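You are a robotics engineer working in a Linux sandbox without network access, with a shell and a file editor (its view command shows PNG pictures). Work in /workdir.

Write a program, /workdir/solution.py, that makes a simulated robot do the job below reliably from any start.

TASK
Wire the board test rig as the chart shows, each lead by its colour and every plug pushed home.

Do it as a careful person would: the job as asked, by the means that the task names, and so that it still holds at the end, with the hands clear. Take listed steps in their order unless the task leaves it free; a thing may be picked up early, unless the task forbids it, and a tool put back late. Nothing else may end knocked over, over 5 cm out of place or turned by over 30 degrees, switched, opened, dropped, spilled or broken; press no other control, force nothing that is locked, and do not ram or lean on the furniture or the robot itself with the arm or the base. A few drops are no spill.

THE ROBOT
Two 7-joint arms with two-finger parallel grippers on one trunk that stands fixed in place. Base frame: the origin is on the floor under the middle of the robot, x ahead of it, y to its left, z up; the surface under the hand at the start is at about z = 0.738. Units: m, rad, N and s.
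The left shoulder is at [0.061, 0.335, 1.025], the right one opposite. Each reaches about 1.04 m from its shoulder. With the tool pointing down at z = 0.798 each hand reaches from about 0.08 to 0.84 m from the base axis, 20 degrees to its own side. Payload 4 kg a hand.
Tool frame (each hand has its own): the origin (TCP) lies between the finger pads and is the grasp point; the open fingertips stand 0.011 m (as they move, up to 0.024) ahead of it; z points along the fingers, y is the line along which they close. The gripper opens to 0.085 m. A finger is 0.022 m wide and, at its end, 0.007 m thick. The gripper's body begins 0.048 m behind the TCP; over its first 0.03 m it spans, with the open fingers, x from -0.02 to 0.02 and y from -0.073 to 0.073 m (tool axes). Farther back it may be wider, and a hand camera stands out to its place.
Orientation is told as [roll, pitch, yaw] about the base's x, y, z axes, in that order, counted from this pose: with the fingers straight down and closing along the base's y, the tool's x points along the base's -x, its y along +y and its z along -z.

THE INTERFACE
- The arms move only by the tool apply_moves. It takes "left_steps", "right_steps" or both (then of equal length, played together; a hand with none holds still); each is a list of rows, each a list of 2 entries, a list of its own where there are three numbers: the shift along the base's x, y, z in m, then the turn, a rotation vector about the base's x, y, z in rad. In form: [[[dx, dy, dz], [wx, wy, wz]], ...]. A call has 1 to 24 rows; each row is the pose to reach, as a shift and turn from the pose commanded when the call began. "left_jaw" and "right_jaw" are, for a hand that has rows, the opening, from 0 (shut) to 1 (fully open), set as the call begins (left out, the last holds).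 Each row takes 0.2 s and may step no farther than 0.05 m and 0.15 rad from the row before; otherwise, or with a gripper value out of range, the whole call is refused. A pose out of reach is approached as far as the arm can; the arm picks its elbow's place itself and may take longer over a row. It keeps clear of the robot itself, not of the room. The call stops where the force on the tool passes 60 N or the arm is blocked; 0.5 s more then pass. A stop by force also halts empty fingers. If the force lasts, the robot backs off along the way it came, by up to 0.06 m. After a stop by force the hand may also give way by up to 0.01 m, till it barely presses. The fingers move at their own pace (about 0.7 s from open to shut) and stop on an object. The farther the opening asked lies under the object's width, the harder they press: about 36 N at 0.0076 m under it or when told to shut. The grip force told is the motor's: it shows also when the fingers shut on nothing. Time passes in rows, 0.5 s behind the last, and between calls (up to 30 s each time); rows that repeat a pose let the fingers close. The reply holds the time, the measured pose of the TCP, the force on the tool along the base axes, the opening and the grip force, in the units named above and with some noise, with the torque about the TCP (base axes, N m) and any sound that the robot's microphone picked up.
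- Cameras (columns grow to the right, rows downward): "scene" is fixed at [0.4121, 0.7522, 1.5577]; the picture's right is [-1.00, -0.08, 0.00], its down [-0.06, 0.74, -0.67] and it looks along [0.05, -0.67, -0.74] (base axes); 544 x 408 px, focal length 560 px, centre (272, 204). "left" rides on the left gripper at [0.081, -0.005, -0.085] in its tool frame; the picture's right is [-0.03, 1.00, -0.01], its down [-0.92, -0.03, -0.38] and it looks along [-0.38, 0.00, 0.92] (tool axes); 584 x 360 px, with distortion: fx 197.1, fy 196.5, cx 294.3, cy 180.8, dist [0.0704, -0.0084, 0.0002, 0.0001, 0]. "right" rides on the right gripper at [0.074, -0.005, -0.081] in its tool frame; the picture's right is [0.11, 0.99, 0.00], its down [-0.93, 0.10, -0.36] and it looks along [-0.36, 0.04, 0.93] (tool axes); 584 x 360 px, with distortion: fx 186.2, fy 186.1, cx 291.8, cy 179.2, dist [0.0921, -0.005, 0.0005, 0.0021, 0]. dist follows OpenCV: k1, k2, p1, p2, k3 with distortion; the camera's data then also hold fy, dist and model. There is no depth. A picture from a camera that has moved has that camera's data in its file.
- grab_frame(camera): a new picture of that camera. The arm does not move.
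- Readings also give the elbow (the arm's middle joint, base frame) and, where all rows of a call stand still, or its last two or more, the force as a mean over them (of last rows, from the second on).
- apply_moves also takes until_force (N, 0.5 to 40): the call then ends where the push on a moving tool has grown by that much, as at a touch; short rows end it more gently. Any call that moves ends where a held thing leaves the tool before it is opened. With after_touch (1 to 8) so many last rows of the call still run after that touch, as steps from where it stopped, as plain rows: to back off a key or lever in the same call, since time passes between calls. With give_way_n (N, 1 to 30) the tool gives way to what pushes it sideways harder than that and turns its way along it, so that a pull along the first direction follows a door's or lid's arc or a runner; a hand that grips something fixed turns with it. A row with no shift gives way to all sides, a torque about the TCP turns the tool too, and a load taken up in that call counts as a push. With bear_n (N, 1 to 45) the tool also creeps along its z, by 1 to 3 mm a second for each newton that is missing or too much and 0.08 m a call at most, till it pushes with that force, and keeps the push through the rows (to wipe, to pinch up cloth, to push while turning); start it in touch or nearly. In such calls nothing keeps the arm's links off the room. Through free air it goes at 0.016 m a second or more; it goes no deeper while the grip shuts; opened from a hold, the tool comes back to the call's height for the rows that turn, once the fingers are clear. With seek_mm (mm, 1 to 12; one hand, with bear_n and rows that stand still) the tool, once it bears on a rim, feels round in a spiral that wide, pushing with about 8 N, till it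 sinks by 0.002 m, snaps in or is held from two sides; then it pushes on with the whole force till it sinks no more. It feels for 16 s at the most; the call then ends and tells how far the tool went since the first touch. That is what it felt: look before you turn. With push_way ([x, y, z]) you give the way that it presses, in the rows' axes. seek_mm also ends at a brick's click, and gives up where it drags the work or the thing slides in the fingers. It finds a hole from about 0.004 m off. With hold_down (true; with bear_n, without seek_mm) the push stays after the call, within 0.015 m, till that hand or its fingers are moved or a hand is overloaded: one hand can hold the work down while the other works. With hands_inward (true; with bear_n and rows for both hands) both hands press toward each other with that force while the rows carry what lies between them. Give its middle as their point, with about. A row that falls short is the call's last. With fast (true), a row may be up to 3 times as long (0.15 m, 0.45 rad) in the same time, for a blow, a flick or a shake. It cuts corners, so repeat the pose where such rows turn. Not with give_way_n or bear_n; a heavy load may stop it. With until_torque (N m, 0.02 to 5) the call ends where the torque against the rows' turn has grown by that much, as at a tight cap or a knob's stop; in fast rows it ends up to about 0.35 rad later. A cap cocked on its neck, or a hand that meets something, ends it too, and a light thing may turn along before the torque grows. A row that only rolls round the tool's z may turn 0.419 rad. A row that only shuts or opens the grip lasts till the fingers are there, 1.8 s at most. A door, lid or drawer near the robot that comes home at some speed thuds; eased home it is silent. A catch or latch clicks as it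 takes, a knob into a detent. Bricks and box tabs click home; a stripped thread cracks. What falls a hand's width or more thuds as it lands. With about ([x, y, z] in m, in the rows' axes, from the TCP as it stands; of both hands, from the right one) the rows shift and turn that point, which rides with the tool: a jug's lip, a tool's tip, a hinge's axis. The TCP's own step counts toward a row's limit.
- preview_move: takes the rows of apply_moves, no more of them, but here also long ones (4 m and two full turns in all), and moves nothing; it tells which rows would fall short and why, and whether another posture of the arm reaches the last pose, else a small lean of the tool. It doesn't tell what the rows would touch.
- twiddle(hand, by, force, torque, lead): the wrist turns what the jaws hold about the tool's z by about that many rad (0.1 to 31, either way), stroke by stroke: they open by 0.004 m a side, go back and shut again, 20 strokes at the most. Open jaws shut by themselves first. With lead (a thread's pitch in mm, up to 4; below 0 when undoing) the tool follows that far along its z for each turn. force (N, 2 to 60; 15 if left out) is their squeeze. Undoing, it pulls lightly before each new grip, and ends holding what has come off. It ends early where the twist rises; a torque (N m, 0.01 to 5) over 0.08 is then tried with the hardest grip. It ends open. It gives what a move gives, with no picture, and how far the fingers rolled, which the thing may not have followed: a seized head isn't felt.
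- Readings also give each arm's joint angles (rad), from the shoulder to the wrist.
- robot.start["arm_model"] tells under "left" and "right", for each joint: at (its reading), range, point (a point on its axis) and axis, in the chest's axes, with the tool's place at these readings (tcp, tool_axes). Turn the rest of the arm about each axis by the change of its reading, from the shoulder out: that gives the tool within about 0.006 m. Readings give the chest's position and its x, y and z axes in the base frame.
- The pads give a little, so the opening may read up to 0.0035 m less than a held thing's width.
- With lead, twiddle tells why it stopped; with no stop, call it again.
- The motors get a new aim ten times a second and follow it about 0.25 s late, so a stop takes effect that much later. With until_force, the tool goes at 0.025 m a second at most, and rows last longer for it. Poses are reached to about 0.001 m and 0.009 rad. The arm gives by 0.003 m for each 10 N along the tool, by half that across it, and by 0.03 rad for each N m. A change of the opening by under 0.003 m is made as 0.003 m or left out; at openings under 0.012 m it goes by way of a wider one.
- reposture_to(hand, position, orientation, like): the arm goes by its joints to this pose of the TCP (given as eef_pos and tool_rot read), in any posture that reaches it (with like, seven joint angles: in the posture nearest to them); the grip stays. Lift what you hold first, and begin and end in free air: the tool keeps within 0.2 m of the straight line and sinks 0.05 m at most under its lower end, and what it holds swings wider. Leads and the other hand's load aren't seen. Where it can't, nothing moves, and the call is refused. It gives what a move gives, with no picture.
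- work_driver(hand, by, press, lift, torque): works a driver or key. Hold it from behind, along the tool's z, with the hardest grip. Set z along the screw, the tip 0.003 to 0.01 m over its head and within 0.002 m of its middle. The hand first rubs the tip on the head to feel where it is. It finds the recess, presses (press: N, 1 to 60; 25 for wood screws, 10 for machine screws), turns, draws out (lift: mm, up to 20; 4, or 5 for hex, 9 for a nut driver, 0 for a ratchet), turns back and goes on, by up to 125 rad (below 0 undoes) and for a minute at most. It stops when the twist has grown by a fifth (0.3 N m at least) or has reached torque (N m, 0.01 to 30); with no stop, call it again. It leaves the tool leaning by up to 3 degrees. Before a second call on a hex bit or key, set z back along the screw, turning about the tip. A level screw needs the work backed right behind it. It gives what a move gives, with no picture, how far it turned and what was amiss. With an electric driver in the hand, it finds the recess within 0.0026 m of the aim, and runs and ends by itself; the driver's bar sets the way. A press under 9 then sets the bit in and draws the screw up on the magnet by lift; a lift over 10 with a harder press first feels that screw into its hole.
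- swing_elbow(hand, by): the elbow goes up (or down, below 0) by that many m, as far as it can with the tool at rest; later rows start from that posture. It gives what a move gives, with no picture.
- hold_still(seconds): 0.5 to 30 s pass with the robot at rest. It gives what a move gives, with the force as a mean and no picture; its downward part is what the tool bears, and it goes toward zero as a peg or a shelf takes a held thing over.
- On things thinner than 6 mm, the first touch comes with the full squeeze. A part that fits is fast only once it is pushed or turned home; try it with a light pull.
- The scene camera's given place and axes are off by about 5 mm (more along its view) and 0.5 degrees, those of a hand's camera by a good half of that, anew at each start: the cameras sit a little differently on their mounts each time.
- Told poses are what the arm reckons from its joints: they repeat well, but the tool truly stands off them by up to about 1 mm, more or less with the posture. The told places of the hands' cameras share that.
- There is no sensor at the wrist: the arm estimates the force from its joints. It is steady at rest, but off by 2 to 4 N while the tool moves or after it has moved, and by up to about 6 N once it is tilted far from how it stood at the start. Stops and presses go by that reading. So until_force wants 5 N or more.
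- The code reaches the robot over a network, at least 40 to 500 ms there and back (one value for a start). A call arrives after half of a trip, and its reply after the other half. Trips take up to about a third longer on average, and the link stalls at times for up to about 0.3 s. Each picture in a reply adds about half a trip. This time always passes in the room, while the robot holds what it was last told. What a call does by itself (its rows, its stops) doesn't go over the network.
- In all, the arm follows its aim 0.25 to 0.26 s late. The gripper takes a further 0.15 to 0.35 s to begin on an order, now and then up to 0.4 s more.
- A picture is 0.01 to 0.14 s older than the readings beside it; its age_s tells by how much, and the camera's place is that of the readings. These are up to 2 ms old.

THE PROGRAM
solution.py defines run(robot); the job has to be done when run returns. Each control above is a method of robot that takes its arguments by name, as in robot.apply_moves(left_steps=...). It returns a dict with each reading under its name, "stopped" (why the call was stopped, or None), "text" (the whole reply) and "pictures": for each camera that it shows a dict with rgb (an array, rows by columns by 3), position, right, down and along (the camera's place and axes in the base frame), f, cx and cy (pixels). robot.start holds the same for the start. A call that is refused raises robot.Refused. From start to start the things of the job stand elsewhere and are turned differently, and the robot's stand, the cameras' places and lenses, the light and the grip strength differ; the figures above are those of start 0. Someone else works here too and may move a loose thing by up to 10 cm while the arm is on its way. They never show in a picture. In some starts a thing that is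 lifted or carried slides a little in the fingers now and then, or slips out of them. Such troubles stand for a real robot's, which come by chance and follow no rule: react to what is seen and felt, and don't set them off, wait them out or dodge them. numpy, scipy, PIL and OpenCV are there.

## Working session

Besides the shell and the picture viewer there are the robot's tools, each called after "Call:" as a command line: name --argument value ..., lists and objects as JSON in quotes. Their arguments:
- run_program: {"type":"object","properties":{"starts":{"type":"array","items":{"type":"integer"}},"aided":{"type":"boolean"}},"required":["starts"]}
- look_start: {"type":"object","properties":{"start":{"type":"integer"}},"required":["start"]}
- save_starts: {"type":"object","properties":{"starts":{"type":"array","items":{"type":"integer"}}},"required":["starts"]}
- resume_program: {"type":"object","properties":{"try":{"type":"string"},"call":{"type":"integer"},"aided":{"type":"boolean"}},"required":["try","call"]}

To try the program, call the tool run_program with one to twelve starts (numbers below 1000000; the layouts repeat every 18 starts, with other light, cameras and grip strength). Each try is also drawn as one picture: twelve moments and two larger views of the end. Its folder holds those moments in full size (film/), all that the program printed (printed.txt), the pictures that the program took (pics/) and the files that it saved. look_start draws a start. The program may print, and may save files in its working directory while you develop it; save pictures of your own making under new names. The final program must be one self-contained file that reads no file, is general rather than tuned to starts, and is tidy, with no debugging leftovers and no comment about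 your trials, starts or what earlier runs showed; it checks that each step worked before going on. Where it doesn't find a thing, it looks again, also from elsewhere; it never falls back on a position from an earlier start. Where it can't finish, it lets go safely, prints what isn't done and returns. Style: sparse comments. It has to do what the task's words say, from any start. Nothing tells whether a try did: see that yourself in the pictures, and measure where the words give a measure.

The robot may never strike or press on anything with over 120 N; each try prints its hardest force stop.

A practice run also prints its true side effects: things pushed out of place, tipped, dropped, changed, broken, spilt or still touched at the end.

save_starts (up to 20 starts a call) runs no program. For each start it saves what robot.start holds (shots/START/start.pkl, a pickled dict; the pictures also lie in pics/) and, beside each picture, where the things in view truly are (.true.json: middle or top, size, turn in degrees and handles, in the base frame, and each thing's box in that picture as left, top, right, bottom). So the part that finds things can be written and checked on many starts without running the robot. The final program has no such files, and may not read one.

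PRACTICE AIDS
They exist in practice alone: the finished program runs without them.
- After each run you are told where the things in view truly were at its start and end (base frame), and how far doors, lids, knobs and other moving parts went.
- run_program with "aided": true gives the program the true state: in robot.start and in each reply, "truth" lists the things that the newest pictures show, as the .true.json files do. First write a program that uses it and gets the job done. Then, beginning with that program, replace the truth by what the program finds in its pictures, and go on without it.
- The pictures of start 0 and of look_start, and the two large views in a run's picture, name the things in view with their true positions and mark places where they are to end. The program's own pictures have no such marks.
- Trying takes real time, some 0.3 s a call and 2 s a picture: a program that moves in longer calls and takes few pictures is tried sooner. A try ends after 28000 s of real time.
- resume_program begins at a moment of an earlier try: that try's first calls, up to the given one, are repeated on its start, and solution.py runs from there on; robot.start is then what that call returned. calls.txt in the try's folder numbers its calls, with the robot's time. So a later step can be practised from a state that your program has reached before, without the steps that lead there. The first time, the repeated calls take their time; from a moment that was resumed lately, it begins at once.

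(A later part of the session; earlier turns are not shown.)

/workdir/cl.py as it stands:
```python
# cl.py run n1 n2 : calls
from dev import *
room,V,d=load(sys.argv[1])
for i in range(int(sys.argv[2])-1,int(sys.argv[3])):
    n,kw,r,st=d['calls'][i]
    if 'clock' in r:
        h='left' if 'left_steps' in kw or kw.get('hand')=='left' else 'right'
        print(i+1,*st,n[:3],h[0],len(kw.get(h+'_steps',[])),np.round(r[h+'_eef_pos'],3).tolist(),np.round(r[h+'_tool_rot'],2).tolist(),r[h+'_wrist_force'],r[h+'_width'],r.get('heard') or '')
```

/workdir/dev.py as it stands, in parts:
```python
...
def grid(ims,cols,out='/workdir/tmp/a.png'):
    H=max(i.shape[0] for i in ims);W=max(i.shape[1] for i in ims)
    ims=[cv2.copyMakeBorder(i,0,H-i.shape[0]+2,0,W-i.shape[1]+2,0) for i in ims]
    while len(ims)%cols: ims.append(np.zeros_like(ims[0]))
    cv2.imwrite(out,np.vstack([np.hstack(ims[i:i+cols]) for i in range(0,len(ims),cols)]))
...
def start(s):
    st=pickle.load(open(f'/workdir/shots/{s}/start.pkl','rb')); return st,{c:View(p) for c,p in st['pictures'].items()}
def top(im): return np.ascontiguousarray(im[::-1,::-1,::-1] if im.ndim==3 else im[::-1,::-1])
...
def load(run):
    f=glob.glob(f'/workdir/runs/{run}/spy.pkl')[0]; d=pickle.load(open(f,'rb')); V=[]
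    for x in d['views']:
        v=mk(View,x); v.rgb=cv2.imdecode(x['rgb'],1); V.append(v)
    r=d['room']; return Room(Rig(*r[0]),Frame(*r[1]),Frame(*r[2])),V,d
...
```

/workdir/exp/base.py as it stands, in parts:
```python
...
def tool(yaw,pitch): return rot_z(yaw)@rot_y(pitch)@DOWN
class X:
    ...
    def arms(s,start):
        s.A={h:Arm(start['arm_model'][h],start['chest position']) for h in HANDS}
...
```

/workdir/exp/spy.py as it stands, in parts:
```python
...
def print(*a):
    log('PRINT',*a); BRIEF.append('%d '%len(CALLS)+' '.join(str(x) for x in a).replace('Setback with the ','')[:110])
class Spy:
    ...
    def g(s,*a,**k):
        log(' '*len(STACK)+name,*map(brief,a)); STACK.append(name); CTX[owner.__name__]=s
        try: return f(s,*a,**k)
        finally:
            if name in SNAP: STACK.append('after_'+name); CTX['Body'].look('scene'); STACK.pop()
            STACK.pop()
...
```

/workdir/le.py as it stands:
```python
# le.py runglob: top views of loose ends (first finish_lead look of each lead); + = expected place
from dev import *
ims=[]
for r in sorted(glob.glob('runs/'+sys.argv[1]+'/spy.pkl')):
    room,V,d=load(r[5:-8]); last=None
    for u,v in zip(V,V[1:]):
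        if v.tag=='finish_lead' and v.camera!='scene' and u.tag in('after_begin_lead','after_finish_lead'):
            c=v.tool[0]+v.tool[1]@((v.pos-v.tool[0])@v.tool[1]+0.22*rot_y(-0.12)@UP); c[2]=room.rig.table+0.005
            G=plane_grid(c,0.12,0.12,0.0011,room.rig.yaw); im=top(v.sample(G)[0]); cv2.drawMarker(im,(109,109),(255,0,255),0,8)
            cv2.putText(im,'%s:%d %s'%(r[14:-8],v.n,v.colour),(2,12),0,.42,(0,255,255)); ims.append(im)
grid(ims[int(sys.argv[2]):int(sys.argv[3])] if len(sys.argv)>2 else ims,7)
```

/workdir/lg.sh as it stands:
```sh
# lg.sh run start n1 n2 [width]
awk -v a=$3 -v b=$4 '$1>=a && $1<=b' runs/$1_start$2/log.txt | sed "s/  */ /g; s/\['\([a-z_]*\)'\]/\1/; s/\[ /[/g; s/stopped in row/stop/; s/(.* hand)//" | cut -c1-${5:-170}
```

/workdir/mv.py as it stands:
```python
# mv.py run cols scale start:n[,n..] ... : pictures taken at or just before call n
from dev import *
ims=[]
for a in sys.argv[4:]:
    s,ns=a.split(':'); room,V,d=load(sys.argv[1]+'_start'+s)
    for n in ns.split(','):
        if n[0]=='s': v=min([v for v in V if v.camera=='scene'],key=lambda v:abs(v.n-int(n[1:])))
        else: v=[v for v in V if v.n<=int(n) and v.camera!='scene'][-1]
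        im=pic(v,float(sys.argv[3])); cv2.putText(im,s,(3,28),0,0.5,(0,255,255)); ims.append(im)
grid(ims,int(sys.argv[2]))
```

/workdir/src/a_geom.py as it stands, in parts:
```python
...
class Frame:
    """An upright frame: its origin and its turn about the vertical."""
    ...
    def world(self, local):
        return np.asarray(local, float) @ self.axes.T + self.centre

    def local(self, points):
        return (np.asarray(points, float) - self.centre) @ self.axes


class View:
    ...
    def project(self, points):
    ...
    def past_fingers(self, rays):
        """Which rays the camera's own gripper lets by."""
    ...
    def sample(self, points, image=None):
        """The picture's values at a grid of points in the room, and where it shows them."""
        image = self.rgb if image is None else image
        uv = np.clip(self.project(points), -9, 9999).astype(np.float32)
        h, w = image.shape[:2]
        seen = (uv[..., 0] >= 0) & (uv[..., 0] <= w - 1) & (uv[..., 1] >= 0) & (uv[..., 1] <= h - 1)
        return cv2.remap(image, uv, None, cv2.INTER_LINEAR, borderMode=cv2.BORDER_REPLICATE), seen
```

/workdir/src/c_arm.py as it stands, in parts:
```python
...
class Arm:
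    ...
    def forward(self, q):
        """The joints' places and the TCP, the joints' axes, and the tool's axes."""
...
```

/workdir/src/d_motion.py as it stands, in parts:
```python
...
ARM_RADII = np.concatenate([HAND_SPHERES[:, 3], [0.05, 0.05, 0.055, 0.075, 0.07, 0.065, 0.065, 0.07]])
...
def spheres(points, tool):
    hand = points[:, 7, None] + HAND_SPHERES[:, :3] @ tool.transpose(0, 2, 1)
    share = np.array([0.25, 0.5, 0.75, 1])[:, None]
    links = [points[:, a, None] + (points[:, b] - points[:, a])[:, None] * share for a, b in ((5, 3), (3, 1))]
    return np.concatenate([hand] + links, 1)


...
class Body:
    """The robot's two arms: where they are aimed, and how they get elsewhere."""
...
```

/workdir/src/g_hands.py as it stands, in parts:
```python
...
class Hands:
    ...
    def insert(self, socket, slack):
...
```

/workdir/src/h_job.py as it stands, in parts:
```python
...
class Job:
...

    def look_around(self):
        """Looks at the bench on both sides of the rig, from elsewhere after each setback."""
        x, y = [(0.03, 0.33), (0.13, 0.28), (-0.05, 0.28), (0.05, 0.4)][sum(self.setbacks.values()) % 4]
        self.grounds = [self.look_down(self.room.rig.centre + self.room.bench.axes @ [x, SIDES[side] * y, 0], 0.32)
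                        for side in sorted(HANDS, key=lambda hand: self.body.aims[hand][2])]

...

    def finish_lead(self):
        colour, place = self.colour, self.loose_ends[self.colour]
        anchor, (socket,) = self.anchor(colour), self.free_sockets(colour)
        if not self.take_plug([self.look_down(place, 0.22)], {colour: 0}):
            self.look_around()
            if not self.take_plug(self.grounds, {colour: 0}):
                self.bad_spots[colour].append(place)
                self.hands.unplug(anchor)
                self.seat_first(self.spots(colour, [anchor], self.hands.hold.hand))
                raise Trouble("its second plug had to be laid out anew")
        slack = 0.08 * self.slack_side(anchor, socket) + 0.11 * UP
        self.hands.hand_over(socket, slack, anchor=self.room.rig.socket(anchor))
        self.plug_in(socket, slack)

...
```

View /workdir/tmp/a.png

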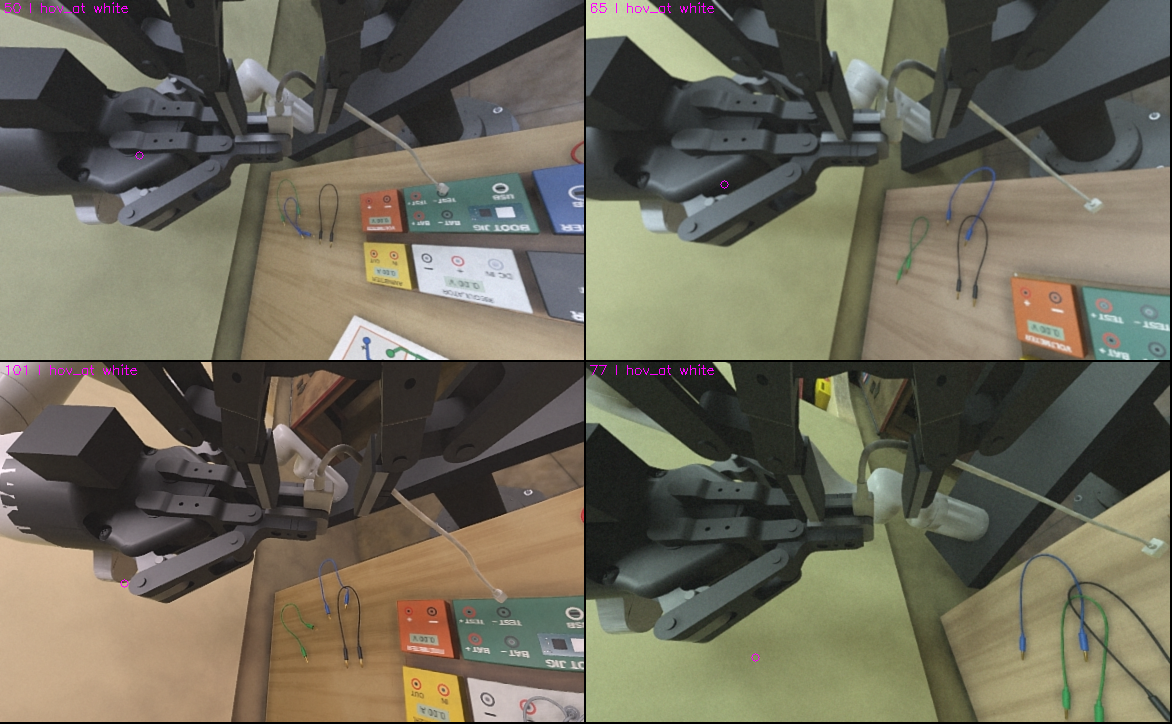

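```bash
cd /workdir && cat > tmp/q.py <<'EOF'
import sys; sys.path.insert(0,'/workdir')
from dev import *
for f in sorted(glob.glob('runs/02[2-7]*/spy.pkl')):
    run=f.split('/')[1]; d=pickle.load(open(f,'rb'))
    if 'room' not in d: continue
    bench=Frame(*d['room'][1]); b=Body(None,start(int(run.split('start')[1])%18)[0])
    Q=np.array([c[2]['right_joint angles'] for c in d['calls'] if 'clock' in c[2]])
    P,H,T=b.arms['right'].forward(Q); E=bench.local(P[:,3]); S=bench.local(spheres(P,T)); g=S[...,1]-ARM_RADII
    o=np.argsort(E[:,1]); i=o[0]; j=[k for k in o if E[k,0]>-0.02][0]; k=np.unravel_index(g[:,:19].argmin(),g[:,:19].shape)
    print(run,'yaw %.0f'%np.degrees(bench.yaw),'sh',bench.local(b.arms['right'].shoulder).round(2),'elb',E[i].round(3),E[j].round(3),'hand',S[k].round(2),g[k].round(3))
EOF
python3 tmp/q.py
```

```text
022_start0 yaw -13 sh [-0.18  0.2   0.29] elb [-0.199  0.143  0.702] [0.225 0.163 0.383] hand [0.05 0.13 0.74] 0.07
022_start23 yaw 7 sh [-0.26  0.25  0.29] elb [-0.135  0.243  0.689] [-0.008  0.434  0.578] hand [0.05 0.15 0.37] 0.123
023_start0 yaw -13 sh [-0.18  0.2   0.29] elb [0.127 0.118 0.559] [0.127 0.118 0.559] hand [0.28 0.1  0.28] 0.045
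023_start1 yaw -8 sh [-0.14  0.15  0.28] elb [0.146 0.123 0.586] [0.146 0.123 0.586] hand [0.07 0.05 0.16] 0.033
023_start10 yaw 0 sh [0.06 0.14 0.29] elb [0.275 0.175 0.648] [0.275 0.175 0.648] hand [0.62 0.07 0.37] 0.051
023_start11 yaw -6 sh [-0.15  0.22  0.29] elb [-0.207  0.151  0.703] [0.131 0.208 0.6  ] hand [0.15 0.11 0.51] 0.054
023_start3 yaw -11 sh [-0.21  0.16  0.28] elb [-0.172  0.173  0.699] [0.09  0.192 0.575] hand [0.42 0.06 0.37] 0.033
023_start9 yaw -15 sh [-0.15  0.23  0.29] elb [-0.205  0.156  0.699] [0.088 0.164 0.628] hand [0.47 0.07 0.37] 0.048Traceback (most recent call last):
  File "/workdir/tmp/q.py", line 9, in <module>
    o=np.argsort(E[:,1]); i=o[0]; j=[k for k in o if E[k,0]>-0.02][0]; k=np.unravel_index(g[:,:19].argmin(),g[:,:19].shape)
                                    ~~~~~~~~~~~~~~~~~~~~~~~~~~~~~~^^^
IndexError: list index out of range
```

```bash
cd /workdir && sed -i 's/j=\[k for k in o if E\[k,0\]>-0.02\]\[0\]/j=([k for k in o if E[k,0]>-0.02]+[0])[0]/; s/02\[2-7\]/02[5-7]/' tmp/q.py && python3 tmp/q.py; python3 - <<'EOF'
import json,glob
for s in (0,7):
    for f in glob.glob(f'/workdir/shots/{s}/pics/*scene.true.json'):
        d=json.load(open(f)); d=d['things'] if isinstance(d,dict) else d
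        print([t['name'] for t in d])
EOF
```

```text
025_start0 yaw -13 sh [-0.18  0.2   0.29] elb [0.1   0.152 0.594] [0.1   0.152 0.594] hand [0.42 0.1  0.37] 0.081
025_start11 yaw -6 sh [-0.15  0.23  0.29] elb [0.062 0.147 0.642] [0.062 0.147 0.642] hand [0.41 0.14 0.37] 0.114
025_start16 yaw 13 sh [-0.37  0.32  0.28] elb [-0.025  0.152  0.445] [0.026 0.213 0.371] hand [-0.21  0.05  0.37] 0.026
025_start2 yaw 9 sh [-0.32  0.34  0.28] elb [-0.064  0.208  0.586] [-0.007  0.228  0.538] hand [-0.14  0.08  0.37] 0.058
025_start3 yaw -11 sh [-0.21  0.16  0.28] elb [-0.273  0.135  0.694] [0.088 0.181 0.578] hand [0.04 0.05 0.37] 0.029
025_start9 yaw -15 sh [-0.15  0.23  0.29] elb [0.13  0.125 0.583] [0.13  0.125 0.583] hand [0.47 0.07 0.37] 0.049
026_start0 yaw -13 sh [-0.18  0.19  0.29] elb [-0.182  0.091  0.693] [0.061 0.118 0.62 ] hand [0.18 0.04 0.14] 0.016
026_start11 yaw -6 sh [-0.15  0.23  0.29] elb [0.026 0.136 0.659] [0.026 0.136 0.659] hand [0.27 0.05 0.37] 0.03
026_start16 yaw 13 sh [-0.37  0.32  0.28] elb [-0.024  0.135  0.423] [-0.015  0.209  0.472] hand [0.26 0.09 0.29] 0.034
026_start2 yaw 9 sh [-0.32  0.34  0.28] elb [-0.07   0.093  0.506] [0.022 0.154 0.433] hand [-0.04  0.07  0.37] 0.042
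026_start3 yaw -11 sh [-0.2   0.16  0.28] elb [-0.393  0.078  0.645] [0.143 0.129 0.517] hand [0.04 0.05 0.37] 0.029
026_start9 yaw -15 sh [-0.15  0.23  0.29] elb [0.131 0.106 0.575] [0.131 0.106 0.575] hand [0.12 0.06 0.37] 0.037
027_start36 yaw -14 sh [-0.17  0.19  0.29] elb [0.217 0.153 0.449] [0.217 0.153 0.449] hand [0.2  0.04 0.37] 0.02
027_start43 yaw 7 sh [-0.24  0.27  0.27] elb [0.113 0.127 0.444] [0.113 0.127 0.444] hand [0.29 0.08 0.37] 0.053
027_start44 yaw -11 sh [-0.25  0.26  0.29] elb [-0.092  0.131  0.656] [0.027 0.166 0.589] hand [0.15 0.09 0.29] 0.029
027_start45 yaw -15 sh [-0.14  0.23  0.29] elb [0.036 0.122 0.651] [0.036 0.122 0.651] hand [0.05 0.05 0.37] 0.022
027_start47 yaw -7 sh [-0.15  0.23  0.29] elb [0.129 0.171 0.602] [0.129 0.171 0.602] hand [0.44 0.07 0.37] 0.047
027_start50 yaw 9 sh [-0.36  0.24  0.29] elb [-0.114  0.163  0.622] [-0.005  0.189  0.512] hand [-0.06  0.04  0.37] 0.021
027_start52 yaw 13 sh [-0.36  0.33  0.28] elb [0.008 0.164 0.384] [0.008 0.164 0.384] hand [0.15 0.06 0.37] 0.034
027_start53 yaw -3 sh [-0.13  0.18  0.29] elb [0.213 0.086 0.517] [0.213 0.086 0.517] hand [0.2  0.04 0.37] 0.02
['grey test lead', 'grey barrel plug', 'grey barrel plug', 'red test lead', 'red banana plug', 'red banana plug', 'yellow test lead', 'yellow banana plug', 'yellow banana plug', 'black test lead', 'black banana plug', 'black banana plug', 'blue test lead', 'blue banana plug', 'blue banana plug', 'green test lead']
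['grey test lead', 'grey barrel plug', 'grey barrel plug', 'red test lead', 'red banana plug', 'red banana plug', 'yellow test lead', 'yellow banana plug', 'yellow banana plug', 'black test lead', 'black banana plug', 'black banana plug', 'blue test lead', 'blue banana plug', 'blue banana plug', 'green test lead']
```

```bash
cd /workdir && cat > tmp/q.py <<'EOF'
import sys; sys.path.insert(0,'/workdir')
from dev import *
ims=[]
for f in sorted(glob.glob('runs/027*/spy.pkl')+glob.glob('runs/026*[023]/spy.pkl')+glob.glob('runs/023*10/spy.pkl')):
    run=f.split('/')[1]; room,V,d=load(run); S=[v for v in V if v.camera=='scene']
    z,x=np.mgrid[0.22:-0.06:-0.002,0.8:-0.1:-0.003]
    P=room.bench.world(np.stack([x,0*x,z],-1)); im=np.median([v.sample(P)[0] for v in S],0).astype(np.uint8)[...,::-1].copy()
    for k in (0,0.1,0.15): im[int((0.22-k)/0.002),::6]=(255,0,255)
    cv2.putText(im,run,(2,12),0,.4,(0,255,255)); ims.append(im)
grid(ims,4)
EOF
python3 tmp/q.py
```

```text
(no output)
```

View /workdir/tmp/a.png

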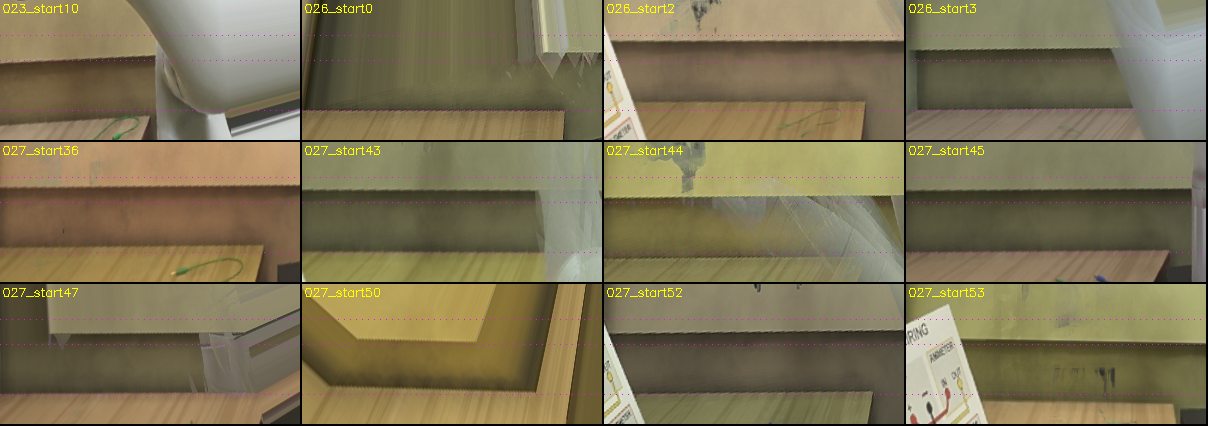

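```bash
cd /workdir && cat > tmp/q.py <<'EOF'
import sys; sys.path.insert(0,'/workdir')
from dev import *
ims=[]
for f in sorted(glob.glob('runs/027*/spy.pkl')+glob.glob('runs/026*[0239]/spy.pkl')):
    run=f.split('/')[1]; room,V,d=load(run)
    y,x=np.mgrid[-0.1:0.12:0.002,0.6:-0.1:-0.0024]
    P=room.bench.world(np.stack([x,y,0*x],-1))
    S=[v for v in V if v.camera!='scene' and v.tag in('look_around','finish_lead')]
    v=max(S,key=lambda v:v.sample(P)[1].mean()); im=v.sample(P)[0][...,::-1].copy()
    im[50,::6]=(255,0,255); im[::6,250]=(255,0,255)
    cv2.putText(im,run,(2,12),0,.4,(0,255,255)); ims.append(im)
grid(ims,4)
EOF
python3 tmp/q.py; sed -n 1,60p src/b_room.py
```

```text
from b_rig import *

BENCH_DEPTH, BENCH_WIDTH = 0.79, 1.24
CHART_WIDTH, CHART_HEIGHT, CHART_DEPTH, CHART_LEAN = 0.42, 0.265, 0.195, np.radians(30)
# The chart draws the rig: scale, and the place of the rig's middle, up its face and to the left.
CHART_SCALE, CHART_MIDDLE = np.array([1.107, 1.075]), np.array([0.142, 0.0])
INKS = {"red": (190, 55, 55), "black": (45, 48, 55), "yellow": (210, 190, 55), "green": (55, 145, 85), "blue": (55, 90, 185)}
BANANA_SOCKETS = [name for name, socket in SOCKETS.items() if socket[2] in (RED, BLACK)]
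MODULE_BOX = np.array([[-0.1, -0.17, -RIG_HEIGHT], [0.1, 0.17, 0]])
BOARD_BOX = np.array([[-0.11, -0.18, -RIG_HEIGHT], [0.11, 0.18, 0.012 - RIG_HEIGHT]])


def hits_box(frame, box, origin, rays, margin):
    origin, rays = frame.local(origin), rays @ frame.axes + 1e-9
    near, far = (box[0] - margin - origin) / rays, (box[1] + margin - origin) / rays
    return np.minimum(near, far).max(-1).clip(0) < np.maximum(near, far).min(-1)


def past_rig(view, rig, rays):
    return ~hits_box(rig, MODULE_BOX, view.pos, rays, 0.003) & ~hits_box(rig, BOARD_BOX, view.pos, rays, 0.003)


def wood_colour(view, rig):
    """The log colour of the bench beside the rig, if the picture shows enough of it."""
    rays = view.all_rays()
    x, y, _ = np.abs(rig.local(view.on_plane(rays, rig.table))).transpose(2, 0, 1)
    beside = view.past_fingers(rays) & past_rig(view, rig, rays) & (x < 0.14) & (y > 0.2) & (y < 0.4)
    return log_colour(np.median(view.rgb[beside], 0)) if beside.sum() > 500 else None


def pale_tint(views, rig):
    """The log colour of the regulator's top against the wood."""
    top, tints = plane_grid(rig.world([0.059, -0.006, 0]), 0.035, 0.06, 0.004), []
    for view in views:
        (rgb, seen), wood = view.sample(top), wood_colour(view, rig)
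        seen &= view.past_fingers(top - view.pos)
        if seen.mean() > 0.5 and wood is not None:
            tints.append(log_colour(np.percentile(rgb[seen], 70, axis=0)) - wood)
    if not tints:
        raise Trouble("the bench doesn't show beside the rig")
    return np.median(tints, 0)


def find_bench(views, rig):
    """The frame at the bench's near right corner, from the edges of its top."""
    step, best, images = 0.006, (0.0, None), []
    depth, width = round(BENCH_DEPTH / step), round(BENCH_WIDTH / step)
    for view in views:
        rays, wood = view.all_rays(), wood_colour(view, rig)
        if wood is not None:
            clear = view.past_fingers(rays) & past_rig(view, rig, rays)
            images.append((view, np.where(clear[..., None], log_colour(cv2.blur(view.rgb, (3, 3))) - wood, np.nan)))
    for yaw in np.radians(np.arange(-30, 31, 1.0)):
        grid = plane_grid(rig.world([0, 0, -RIG_HEIGHT]) + 0.125 * rot_z(yaw)[:, 0], 0.54, 0.85, step, yaw)
        edges = np.zeros((2, 2) + grid.shape[:2], np.float32)
        looks = np.ones((2, 1) + grid.shape[:2], np.float32)
        for view, image in images:
            colour, seen = view.sample(grid, image)
            wooden = np.exp(-(colour ** 2) @ np.float32([2, 20, 20]))
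            for axis in (0, 1):
```

View /workdir/tmp/a.png

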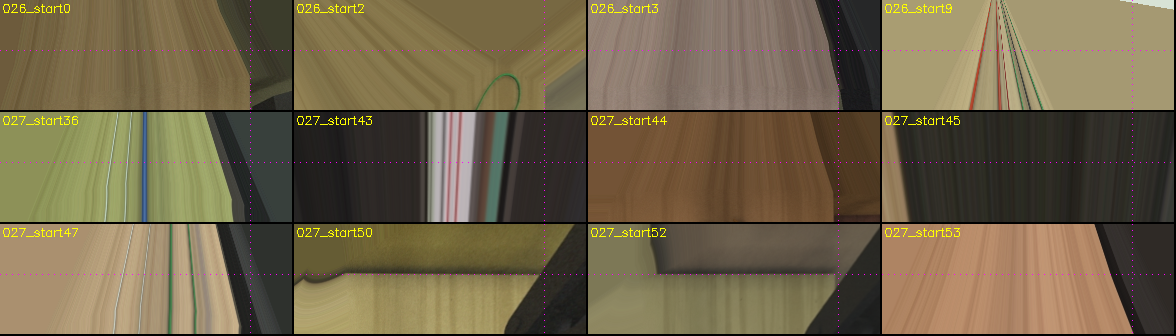

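```bash
cd /workdir && cat > tmp/q.py <<'EOF'
import sys; sys.path.insert(0,'/workdir')
from dev import *
ims=[]
for run in ('027_start43','027_start53','026_start2','026_start0'):
    room,V,d=load(run)
    y,x=np.mgrid[-0.1:0.12:0.002,0.6:-0.1:-0.0024]
    P=room.bench.world(np.stack([x,y,0*x],-1))
    S=[v for v in V if v.camera!='scene' and v.tag!='hov_at']
    for v in sorted(S,key=lambda v:-(v.sample(P)[1]&v.past_fingers(P-v.pos)).mean())[:4]:
        im,seen=v.sample(P); im=(im*seen[...,None])[...,::-1].copy()
        im[50,::6]=(255,0,255); im[::6,250]=(255,0,255)
        cv2.putText(im,run+' %d'%v.n,(2,12),0,.4,(0,255,255)); ims.append(im)
grid(ims,4)
EOF
python3 tmp/q.py
```

```text
(no output)
```

View /workdir/tmp/a.png

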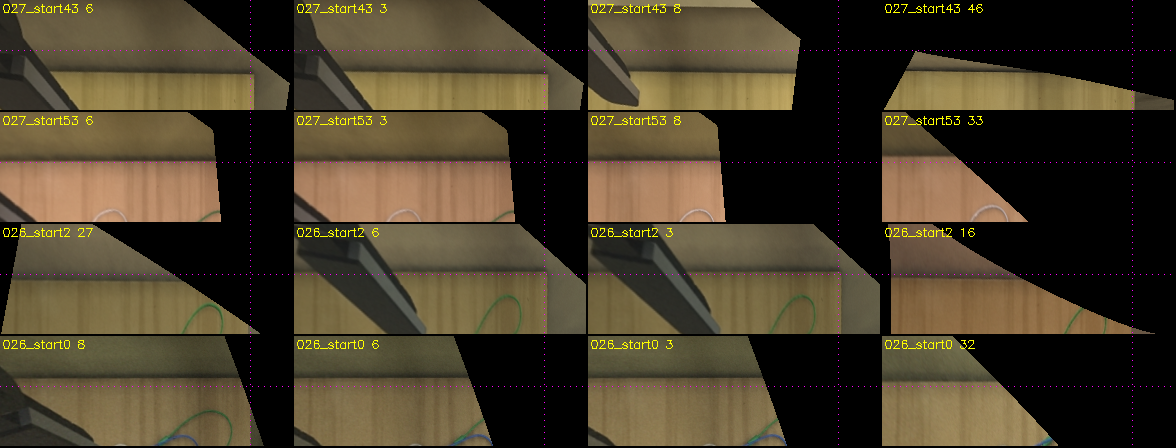

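```bash
cd /workdir; sed -n 60,82p src/b_room.py; sed -n '/^class RigTop/,$p' src/b_rig.py; cat src/a_geom.py | sed -n 20,116p
```

```text
            for axis in (0, 1):
                jump = np.sqrt((np.roll(colour, 1, axis) - np.roll(colour, -1, axis)) ** 2 @ np.float32([1, 4, 4]))
                looks[axis] += seen & np.isfinite(jump)
                for end, inward in enumerate((-3, 3)):
                    edges[axis, end] += np.nan_to_num(np.clip(jump - 0.06, 0, 0.2) * seen * np.roll(wooden, inward, axis))
        edges /= looks
        rows, columns = edges[0].cumsum(2), edges[1].cumsum(1)
        rows, columns = rows[:, :, width:] - rows[:, :, :-width], columns[:, depth:] - columns[:, :-depth]
        score = rows[0, :-depth] + 0.5 * rows[1, depth:] + columns[0, :, :-width] + columns[1, :, width:]
        at = np.unravel_index(score.argmax(), score.shape)
        if score[at] > best[0]:
            best = (score[at], Frame(*grid[at], yaw))
    return best[1]


def chart_dots():
    """Where the chart marks the banana sockets, in the frame at the middle of its foot."""
    up, left = (np.array([SOCKETS[name][0] for name in BANANA_SOCKETS]) / 1000 * CHART_SCALE + CHART_MIDDLE).T
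    return np.column_stack([up * np.sin(CHART_LEAN), left, up * np.cos(CHART_LEAN)])


def find_chart(views, rig, bench):
    """The chart's frame, from the pattern of its dots."""
class RigTop:
    """A picture of the empty rig from above, to tell later where it stands and which sockets show."""

    def __init__(self, views, rig):
        grid = plane_grid(0, 0.1, 0.17, 0.001)
        x, y, _ = grid.transpose(2, 0, 1) * 1000
        faces = np.any([(x0 < x) & (x < x1) & (y0 < y) & (y < y1) for (x0, x1, y0, y1), _ in MODULES.values()], 0)
        self.image, weights = np.zeros(grid.shape, np.float32), np.zeros(x.shape)
        for view in views:
            image, seen = self.flat(view, rig.world(grid))
            if (seen & faces & (weights > 0)).any():
                image -= np.median((image - self.image)[seen & faces & (weights > 0)], 0)
            weight = seen * faces * ((view.pos[2] - rig.top) / ((rig.world(grid) - view.pos) ** 2).sum(-1)) ** 6
            weights += weight
            self.image += (image - self.image) * (weight / np.maximum(weights, 1e-9))[..., None]
        self.known = weights > 0

    @staticmethod
    def flat(view, points):
        rgb, seen = view.sample(points)
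        return log_colour(rgb) - np.float32([4.8, 0, 0]), seen & view.past_fingers(points - view.pos)

    def match(self, view, rig, cell, reach, turns):
        """The best score, and the pose that has it, within so many cells (mm each) and these turns (degrees)."""
        pattern, best = cv2.blur(self.image, (cell, cell))[::cell, ::cell], (0.0, rig)
        for yaw in rig.yaw + np.radians(turns):
            points = plane_grid(rig.centre, 0.1 + reach * cell / 1000, 0.17 + reach * cell / 1000, cell / 1000, yaw)
            score, count = agreement(*self.flat(view, points), pattern, self.known[::cell, ::cell])
            at, value = peak(score * np.minimum(count * cell ** 2 / 9000, 1))
            if value > best[0]:
                best = value, Rig(*rig.centre + rot_z(yaw) @ [*(at - reach) * cell / 1000, 0], yaw)
        return best

    def locate(self, view, rig):
        """The rig's pose in a picture, or None."""
        near, far = [self.match(view, start, 1, 7, np.arange(-2, 2.1, 0.5))
                     for start in (rig, self.match(view, rig, 5, 30, np.arange(-39, 40, 3))[1])]
        score, rig = far if far[0] > near[0] + 0.02 else near
        return rig if score > 0.62 else None

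    def bareness(self, view, rig, name):
        """How much a socket looks as it did when empty, up to 1."""
        x, y = np.add(SOCKETS[name][0], (100, 170))
        around = np.s_[x - 9:x + 10, y - 9:y + 10]
        score, count = agreement(*self.flat(view, plane_grid(rig.socket(name), 0.012, 0.012, 0.001, rig.yaw)),
                                 self.image[around], self.known[around] & (np.hypot(*np.mgrid[-9:10, -9:10]) < 9.5))
        return (score * (count > 250)).max()
def unit(v):
    v = np.asarray(v, float)
    return v / max(np.linalg.norm(v), 1e-12)


def rot(vec):
    return cv2.Rodrigues(np.asarray(vec, float))[0]


def rot_z(angle):
    return rot([0, 0, angle])


def rot_y(angle):
    return rot([0, angle, 0])


def rotvec(matrix):
    return Rotation.from_matrix(matrix).as_rotvec()


def wrap(angle):
    return (angle + np.pi) % (2 * np.pi) - np.pi


class Frame:
    """An upright frame: its origin and its turn about the vertical."""

    def __init__(self, x, y, z, yaw):
        self.centre, self.yaw, self.axes = np.array([x, y, z]), yaw, rot_z(yaw)

    def world(self, local):
        return np.asarray(local, float) @ self.axes.T + self.centre

    def local(self, points):
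        return (np.asarray(points, float) - self.centre) @ self.axes


class View:
    """A picture with its camera's pose and lens."""

    def __init__(self, data):
        self.rgb = np.ascontiguousarray(data["rgb"])
        self.pos = np.array(data["position"], float)
        u, _, vt = np.linalg.svd(np.column_stack([data["right"], data["down"], data["along"]]))
        self.axes = u @ vt
        self.f = np.array([data["f"], data.get("fy", data["f"])], float)
        self.c = np.array([data["cx"], data["cy"]], float)
        self.dist = np.array(data.get("dist", np.zeros(5)), float)
        self.tool, self.width = None, None

    def project(self, points):
        q = (np.asarray(points, float) - self.pos) @ self.axes
        z = np.maximum(q[..., 2], 1e-4)
        x, y = q[..., 0] / z, q[..., 1] / z
        r2 = np.minimum(x * x + y * y, 3.2)
        k1, k2, p1, p2, k3 = self.dist
        gain = 1 + r2 * (k1 + r2 * (k2 + r2 * k3))
        u = x * gain + 2 * p1 * x * y + p2 * (r2 + 2 * x * x)
        v = y * gain + p1 * (r2 + 2 * y * y) + 2 * p2 * x * y
        return np.stack([u, v], -1) * self.f + self.c

    def rays(self, pixels):
        pixels = np.asarray(pixels, float)
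        matrix = np.array([[self.f[0], 0, self.c[0]], [0, self.f[1], self.c[1]], [0, 0, 1]])
        flat = cv2.undistortPointsIter(pixels.reshape(-1, 1, 2), matrix, self.dist, None, None,
                                       (cv2.TERM_CRITERIA_COUNT, 20, 0))[:, 0]
        rays = np.column_stack([flat, np.ones(len(flat))]) @ self.axes.T
        rays /= np.linalg.norm(rays, axis=1, keepdims=True)
        return rays.reshape(pixels.shape[:-1] + (3,))

    def all_rays(self):
        h, w = self.rgb.shape[:2]
        coarse = np.stack(np.meshgrid(*[(np.arange(n // 4) + 0.5) * n / (n // 4) - 0.5 for n in (w, h)]), -1)
        return cv2.resize(self.rays(coarse), (w, h))

    def past_fingers(self, rays):
        """Which rays the camera's own gripper lets by."""
        if self.tool is None:
            return np.ones(rays.shape[:-1], bool)
        eye, rays = (self.pos - self.tool[0]) @ self.tool[1], rays @ self.tool[1]
        front, back = [eye + rays * ((x - eye[0]) / np.minimum(rays[..., :1], -1e-6)) for x in (0.012, -0.012)]
        end = 0.027 - 1.75 * self.width ** 2
        inside = np.abs(back[..., 1]) < np.minimum(self.width / 2 - 0.003, 0.065 + front[..., 2])
        outside = np.abs(front[..., 1]) > self.width / 2 + 0.014 + 0.55 * (end - front[..., 2])
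        return (front[..., 2] > end) | (inside | outside) & (front[..., 2] > -0.04)

    def on_plane(self, rays, z):
        return self.pos + rays * ((z - self.pos[2]) / np.minimum(rays[..., 2:], -1e-6))

    def sample(self, points, image=None):
        """The picture's values at a grid of points in the room, and where it shows them."""
        image = self.rgb if image is None else image
        uv = np.clip(self.project(points), -9, 9999).astype(np.float32)
        h, w = image.shape[:2]
        seen = (uv[..., 0] >= 0) & (uv[..., 0] <= w - 1) & (uv[..., 1] >= 0) & (uv[..., 1] <= h - 1)
        return cv2.remap(image, uv, None, cv2.INTER_LINEAR, borderMode=cv2.BORDER_REPLICATE), seen
```

```bash
cd /workdir && python3 mv.py 027 2 1.0 50:372,374,410,683,s282,s284,456,s604; bash lg.sh 027 50 274 286 200; bash lg.sh 027 50 450 457 200;  bash lg.sh 027 50 596 606 200
```

```text
275 720s pick right green/banana10 [0.6507 -0.2005 0.7405] hd-35 s0.94 0.0236 [0.508 0.0176 0.7857]
278 725s pick right [0.6641 -0.2094 0.7598] F [-1.6 -0.3 2.7] w 0.01 
279 729s hand_over TEST - [-0.0793 0.0108 0.11 ]
281 734s hand_over left [0.561 0.0797 1.0583] F [-7.4 2.1 -15.2] w 0.044 
282 734s PRINT Setback with the green lead: the right hand doesn't hold it as it should.
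282 734s lay_aside
283 737s lay_aside left [0.6147 0.2232 1.013 ] F [3.1 -0.1 -1.1] w 0.0444 heard: thud stop 6 : the held thing left the tool; the commanded pose is now the measured one
284 737s PRINT Setback with the green lead: the left hand didn't get there: stop 6 : the held thing left the tool; the commanded pose is now the measured one.
284 737s clear_hands
453 1191s hand_over left [0.503 0.1182 1.2143] F [1.2 -1.7 0. ] w 0.01 
456 1197s hand_over right [0.62 -0.3197 1.0061] F [-2.3 -0.8 0.5] w 0.0304 heard: thud
456 1197s lay_out 
457 1202s insert VOLTMETER + [-0.0154 0.0369 0.035 ]
598 1530s take 
600 1537s pick left grey/barrel10 [0.478 0.5239 0.7407] hd39 s0.87 0.024 
603 1542s pick left [0.4903 0.5342 0.76 ] F [1.9 0.2 0.8] w 0.01 
603 1542s pull [0.49 0.5337 0.7901 3.8282 0. 0. ] [0.49 0.5337 0.8201 3.8282 0. 0. ] [0.4925 0.4863 0.9384 4.1229 0. 0. ] [0.4976 0.3914 1.1751 4.7124 0. 0. ]
604 1561s pull left [0.4976 0.3911 1.1749] F [1.3 -0.4 -4.1] w 0.01 heard: thud
604 1561s hand_over DC OUT [-0.0262 0.0302 0.035 ]
```

View /workdir/tmp/a.png

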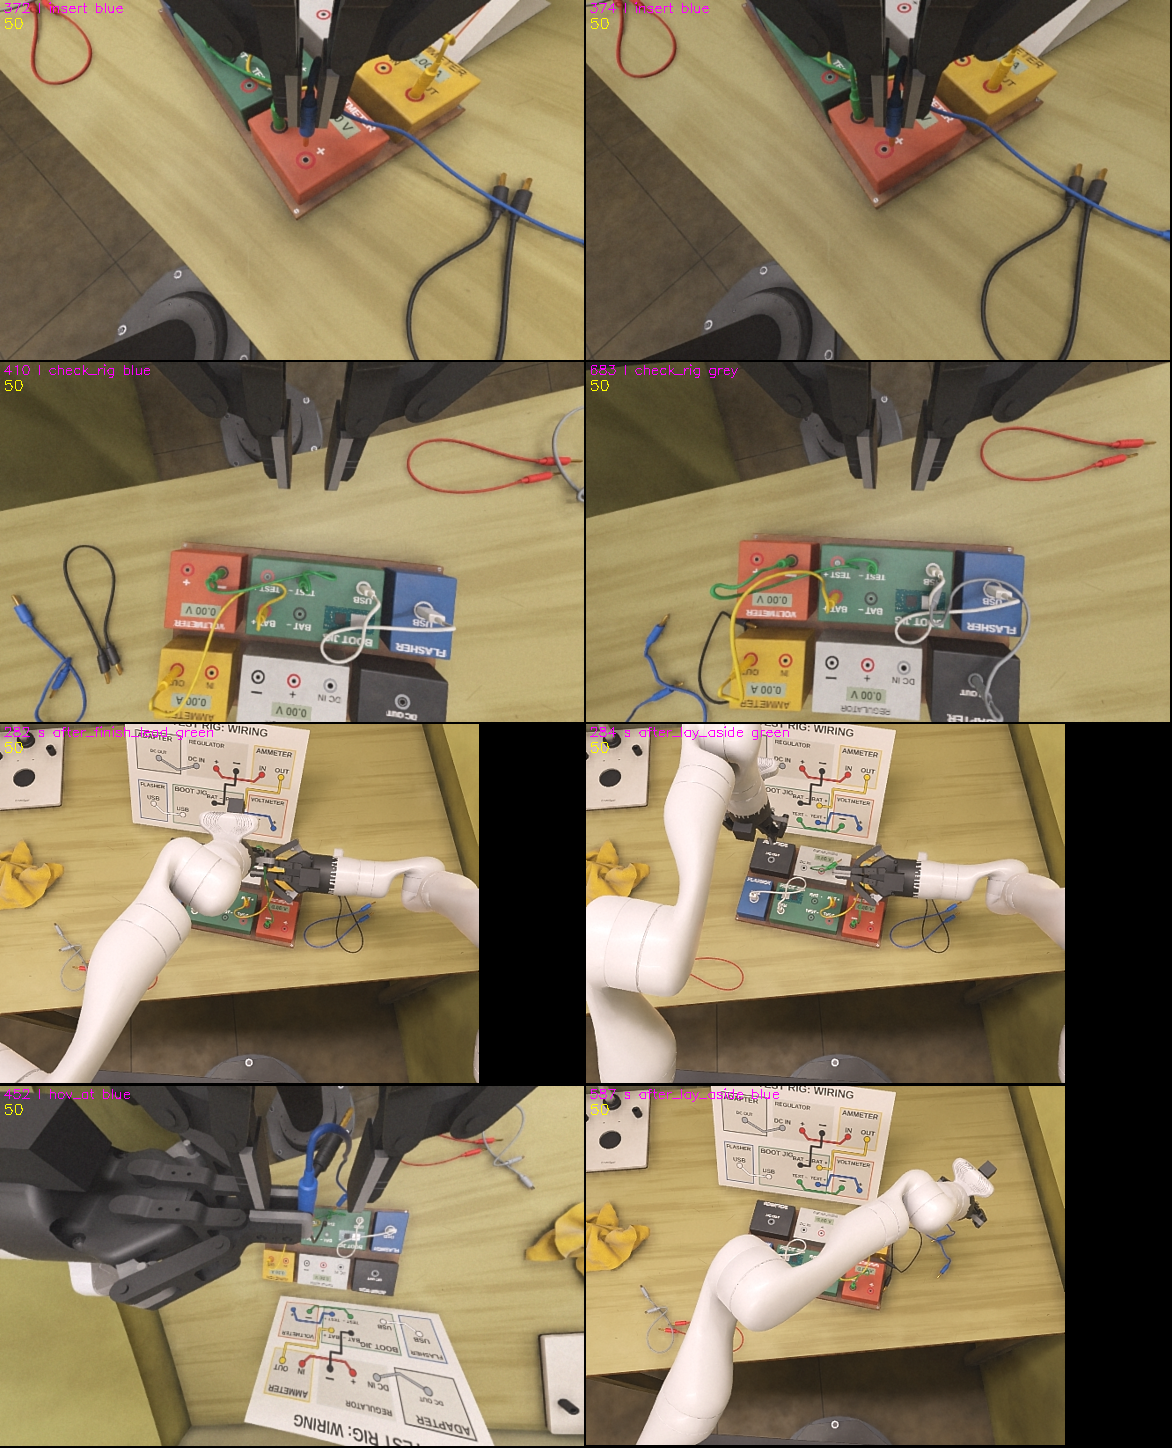

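```bash
cd /workdir && cat > tmp/q.py <<'EOF'
import sys; sys.path.insert(0,'/workdir')
from dev import *
ims=[]
for s,n in ((45,94),(36,193),(52,690)):
    room,V,d=load('027_start%d'%s)
    for tag in ('hov_at','insert'):
        v=[v for v in V if v.n<=n and v.tag==tag][-1]; c=v.project(v.tool[0]); im=top(v.rgb); x=int(583-c[0])
        ims.append(cv2.resize(im[:170,x-70:x+70],None,fx=2.7,fy=2.7,interpolation=cv2.INTER_CUBIC))
grid(ims[::2]+ims[1::2],3)
EOF
python3 tmp/q.py; grep -c thud runs/02[3-7]*/log.txt | grep -v ":0"; python3 cl.py 027_start50 278 284
```

```text
runs/024_start16/log.txt:1
runs/025_start11/log.txt:1
runs/026_start16/log.txt:1
runs/027_start50/log.txt:3
278 pick app r 1 [0.664, -0.209, 0.76] [0.0, -0.0, 2.52] [-1.6, -0.3, 2.7] 0.01 
279 pick app r 17 [0.601, -0.134, 0.957] [0.0, -0.8, 1.57] [-1.3, -2.8, 0.9] 0.01 
280 hand_over app r 6 [0.558, 0.048, 0.976] [-1.33, -0.95, 2.85] [0.0, -0.2, 1.7] 0.01 
281 hand_over app l 8 [0.561, 0.08, 1.058] [0.14, 0.57, 3.11] [-7.4, 2.1, -15.2] 0.044 
283 lay_aside app l 7 [0.615, 0.223, 1.013] [0.01, 0.06, 3.04] [3.1, -0.1, -1.1] 0.0444 thud
```

View /workdir/tmp/a.png

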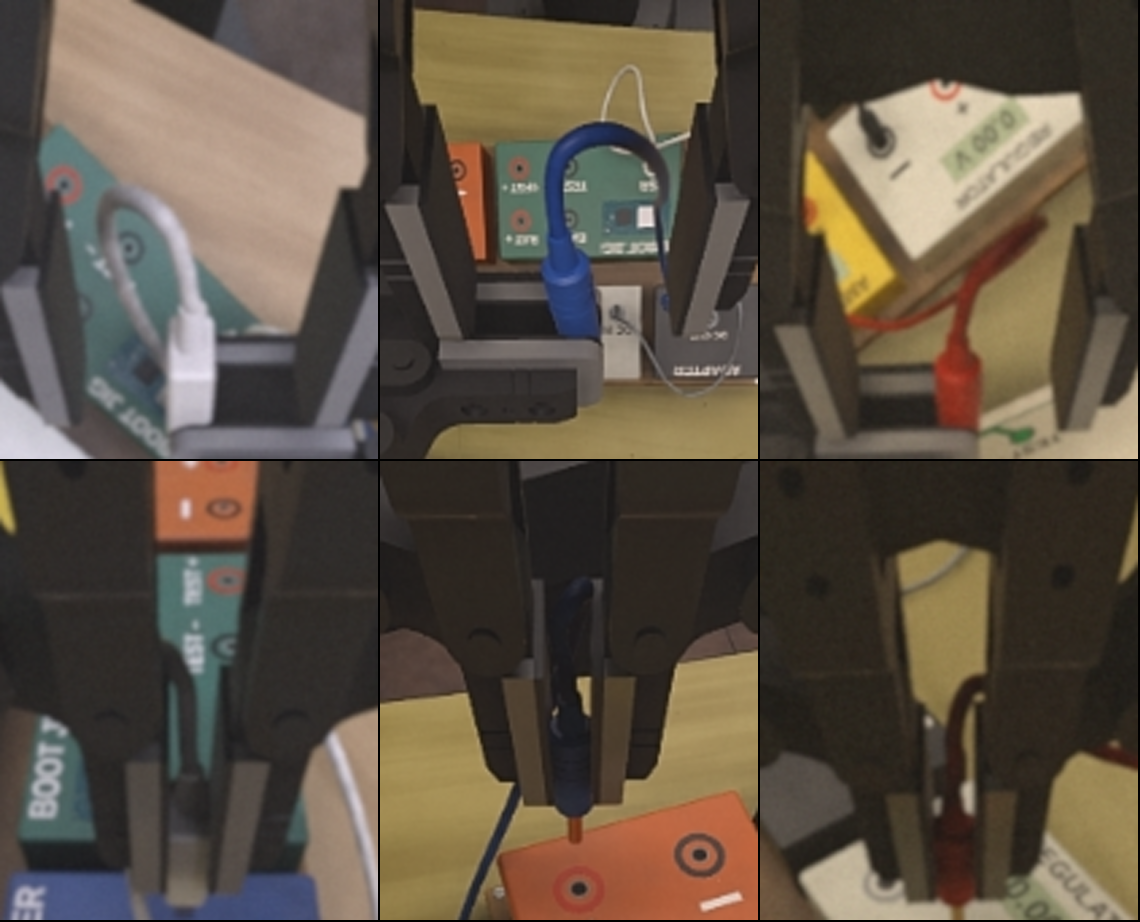

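```bash
cd /workdir
python3 le.py '027*'
```

```text
(no output)
```

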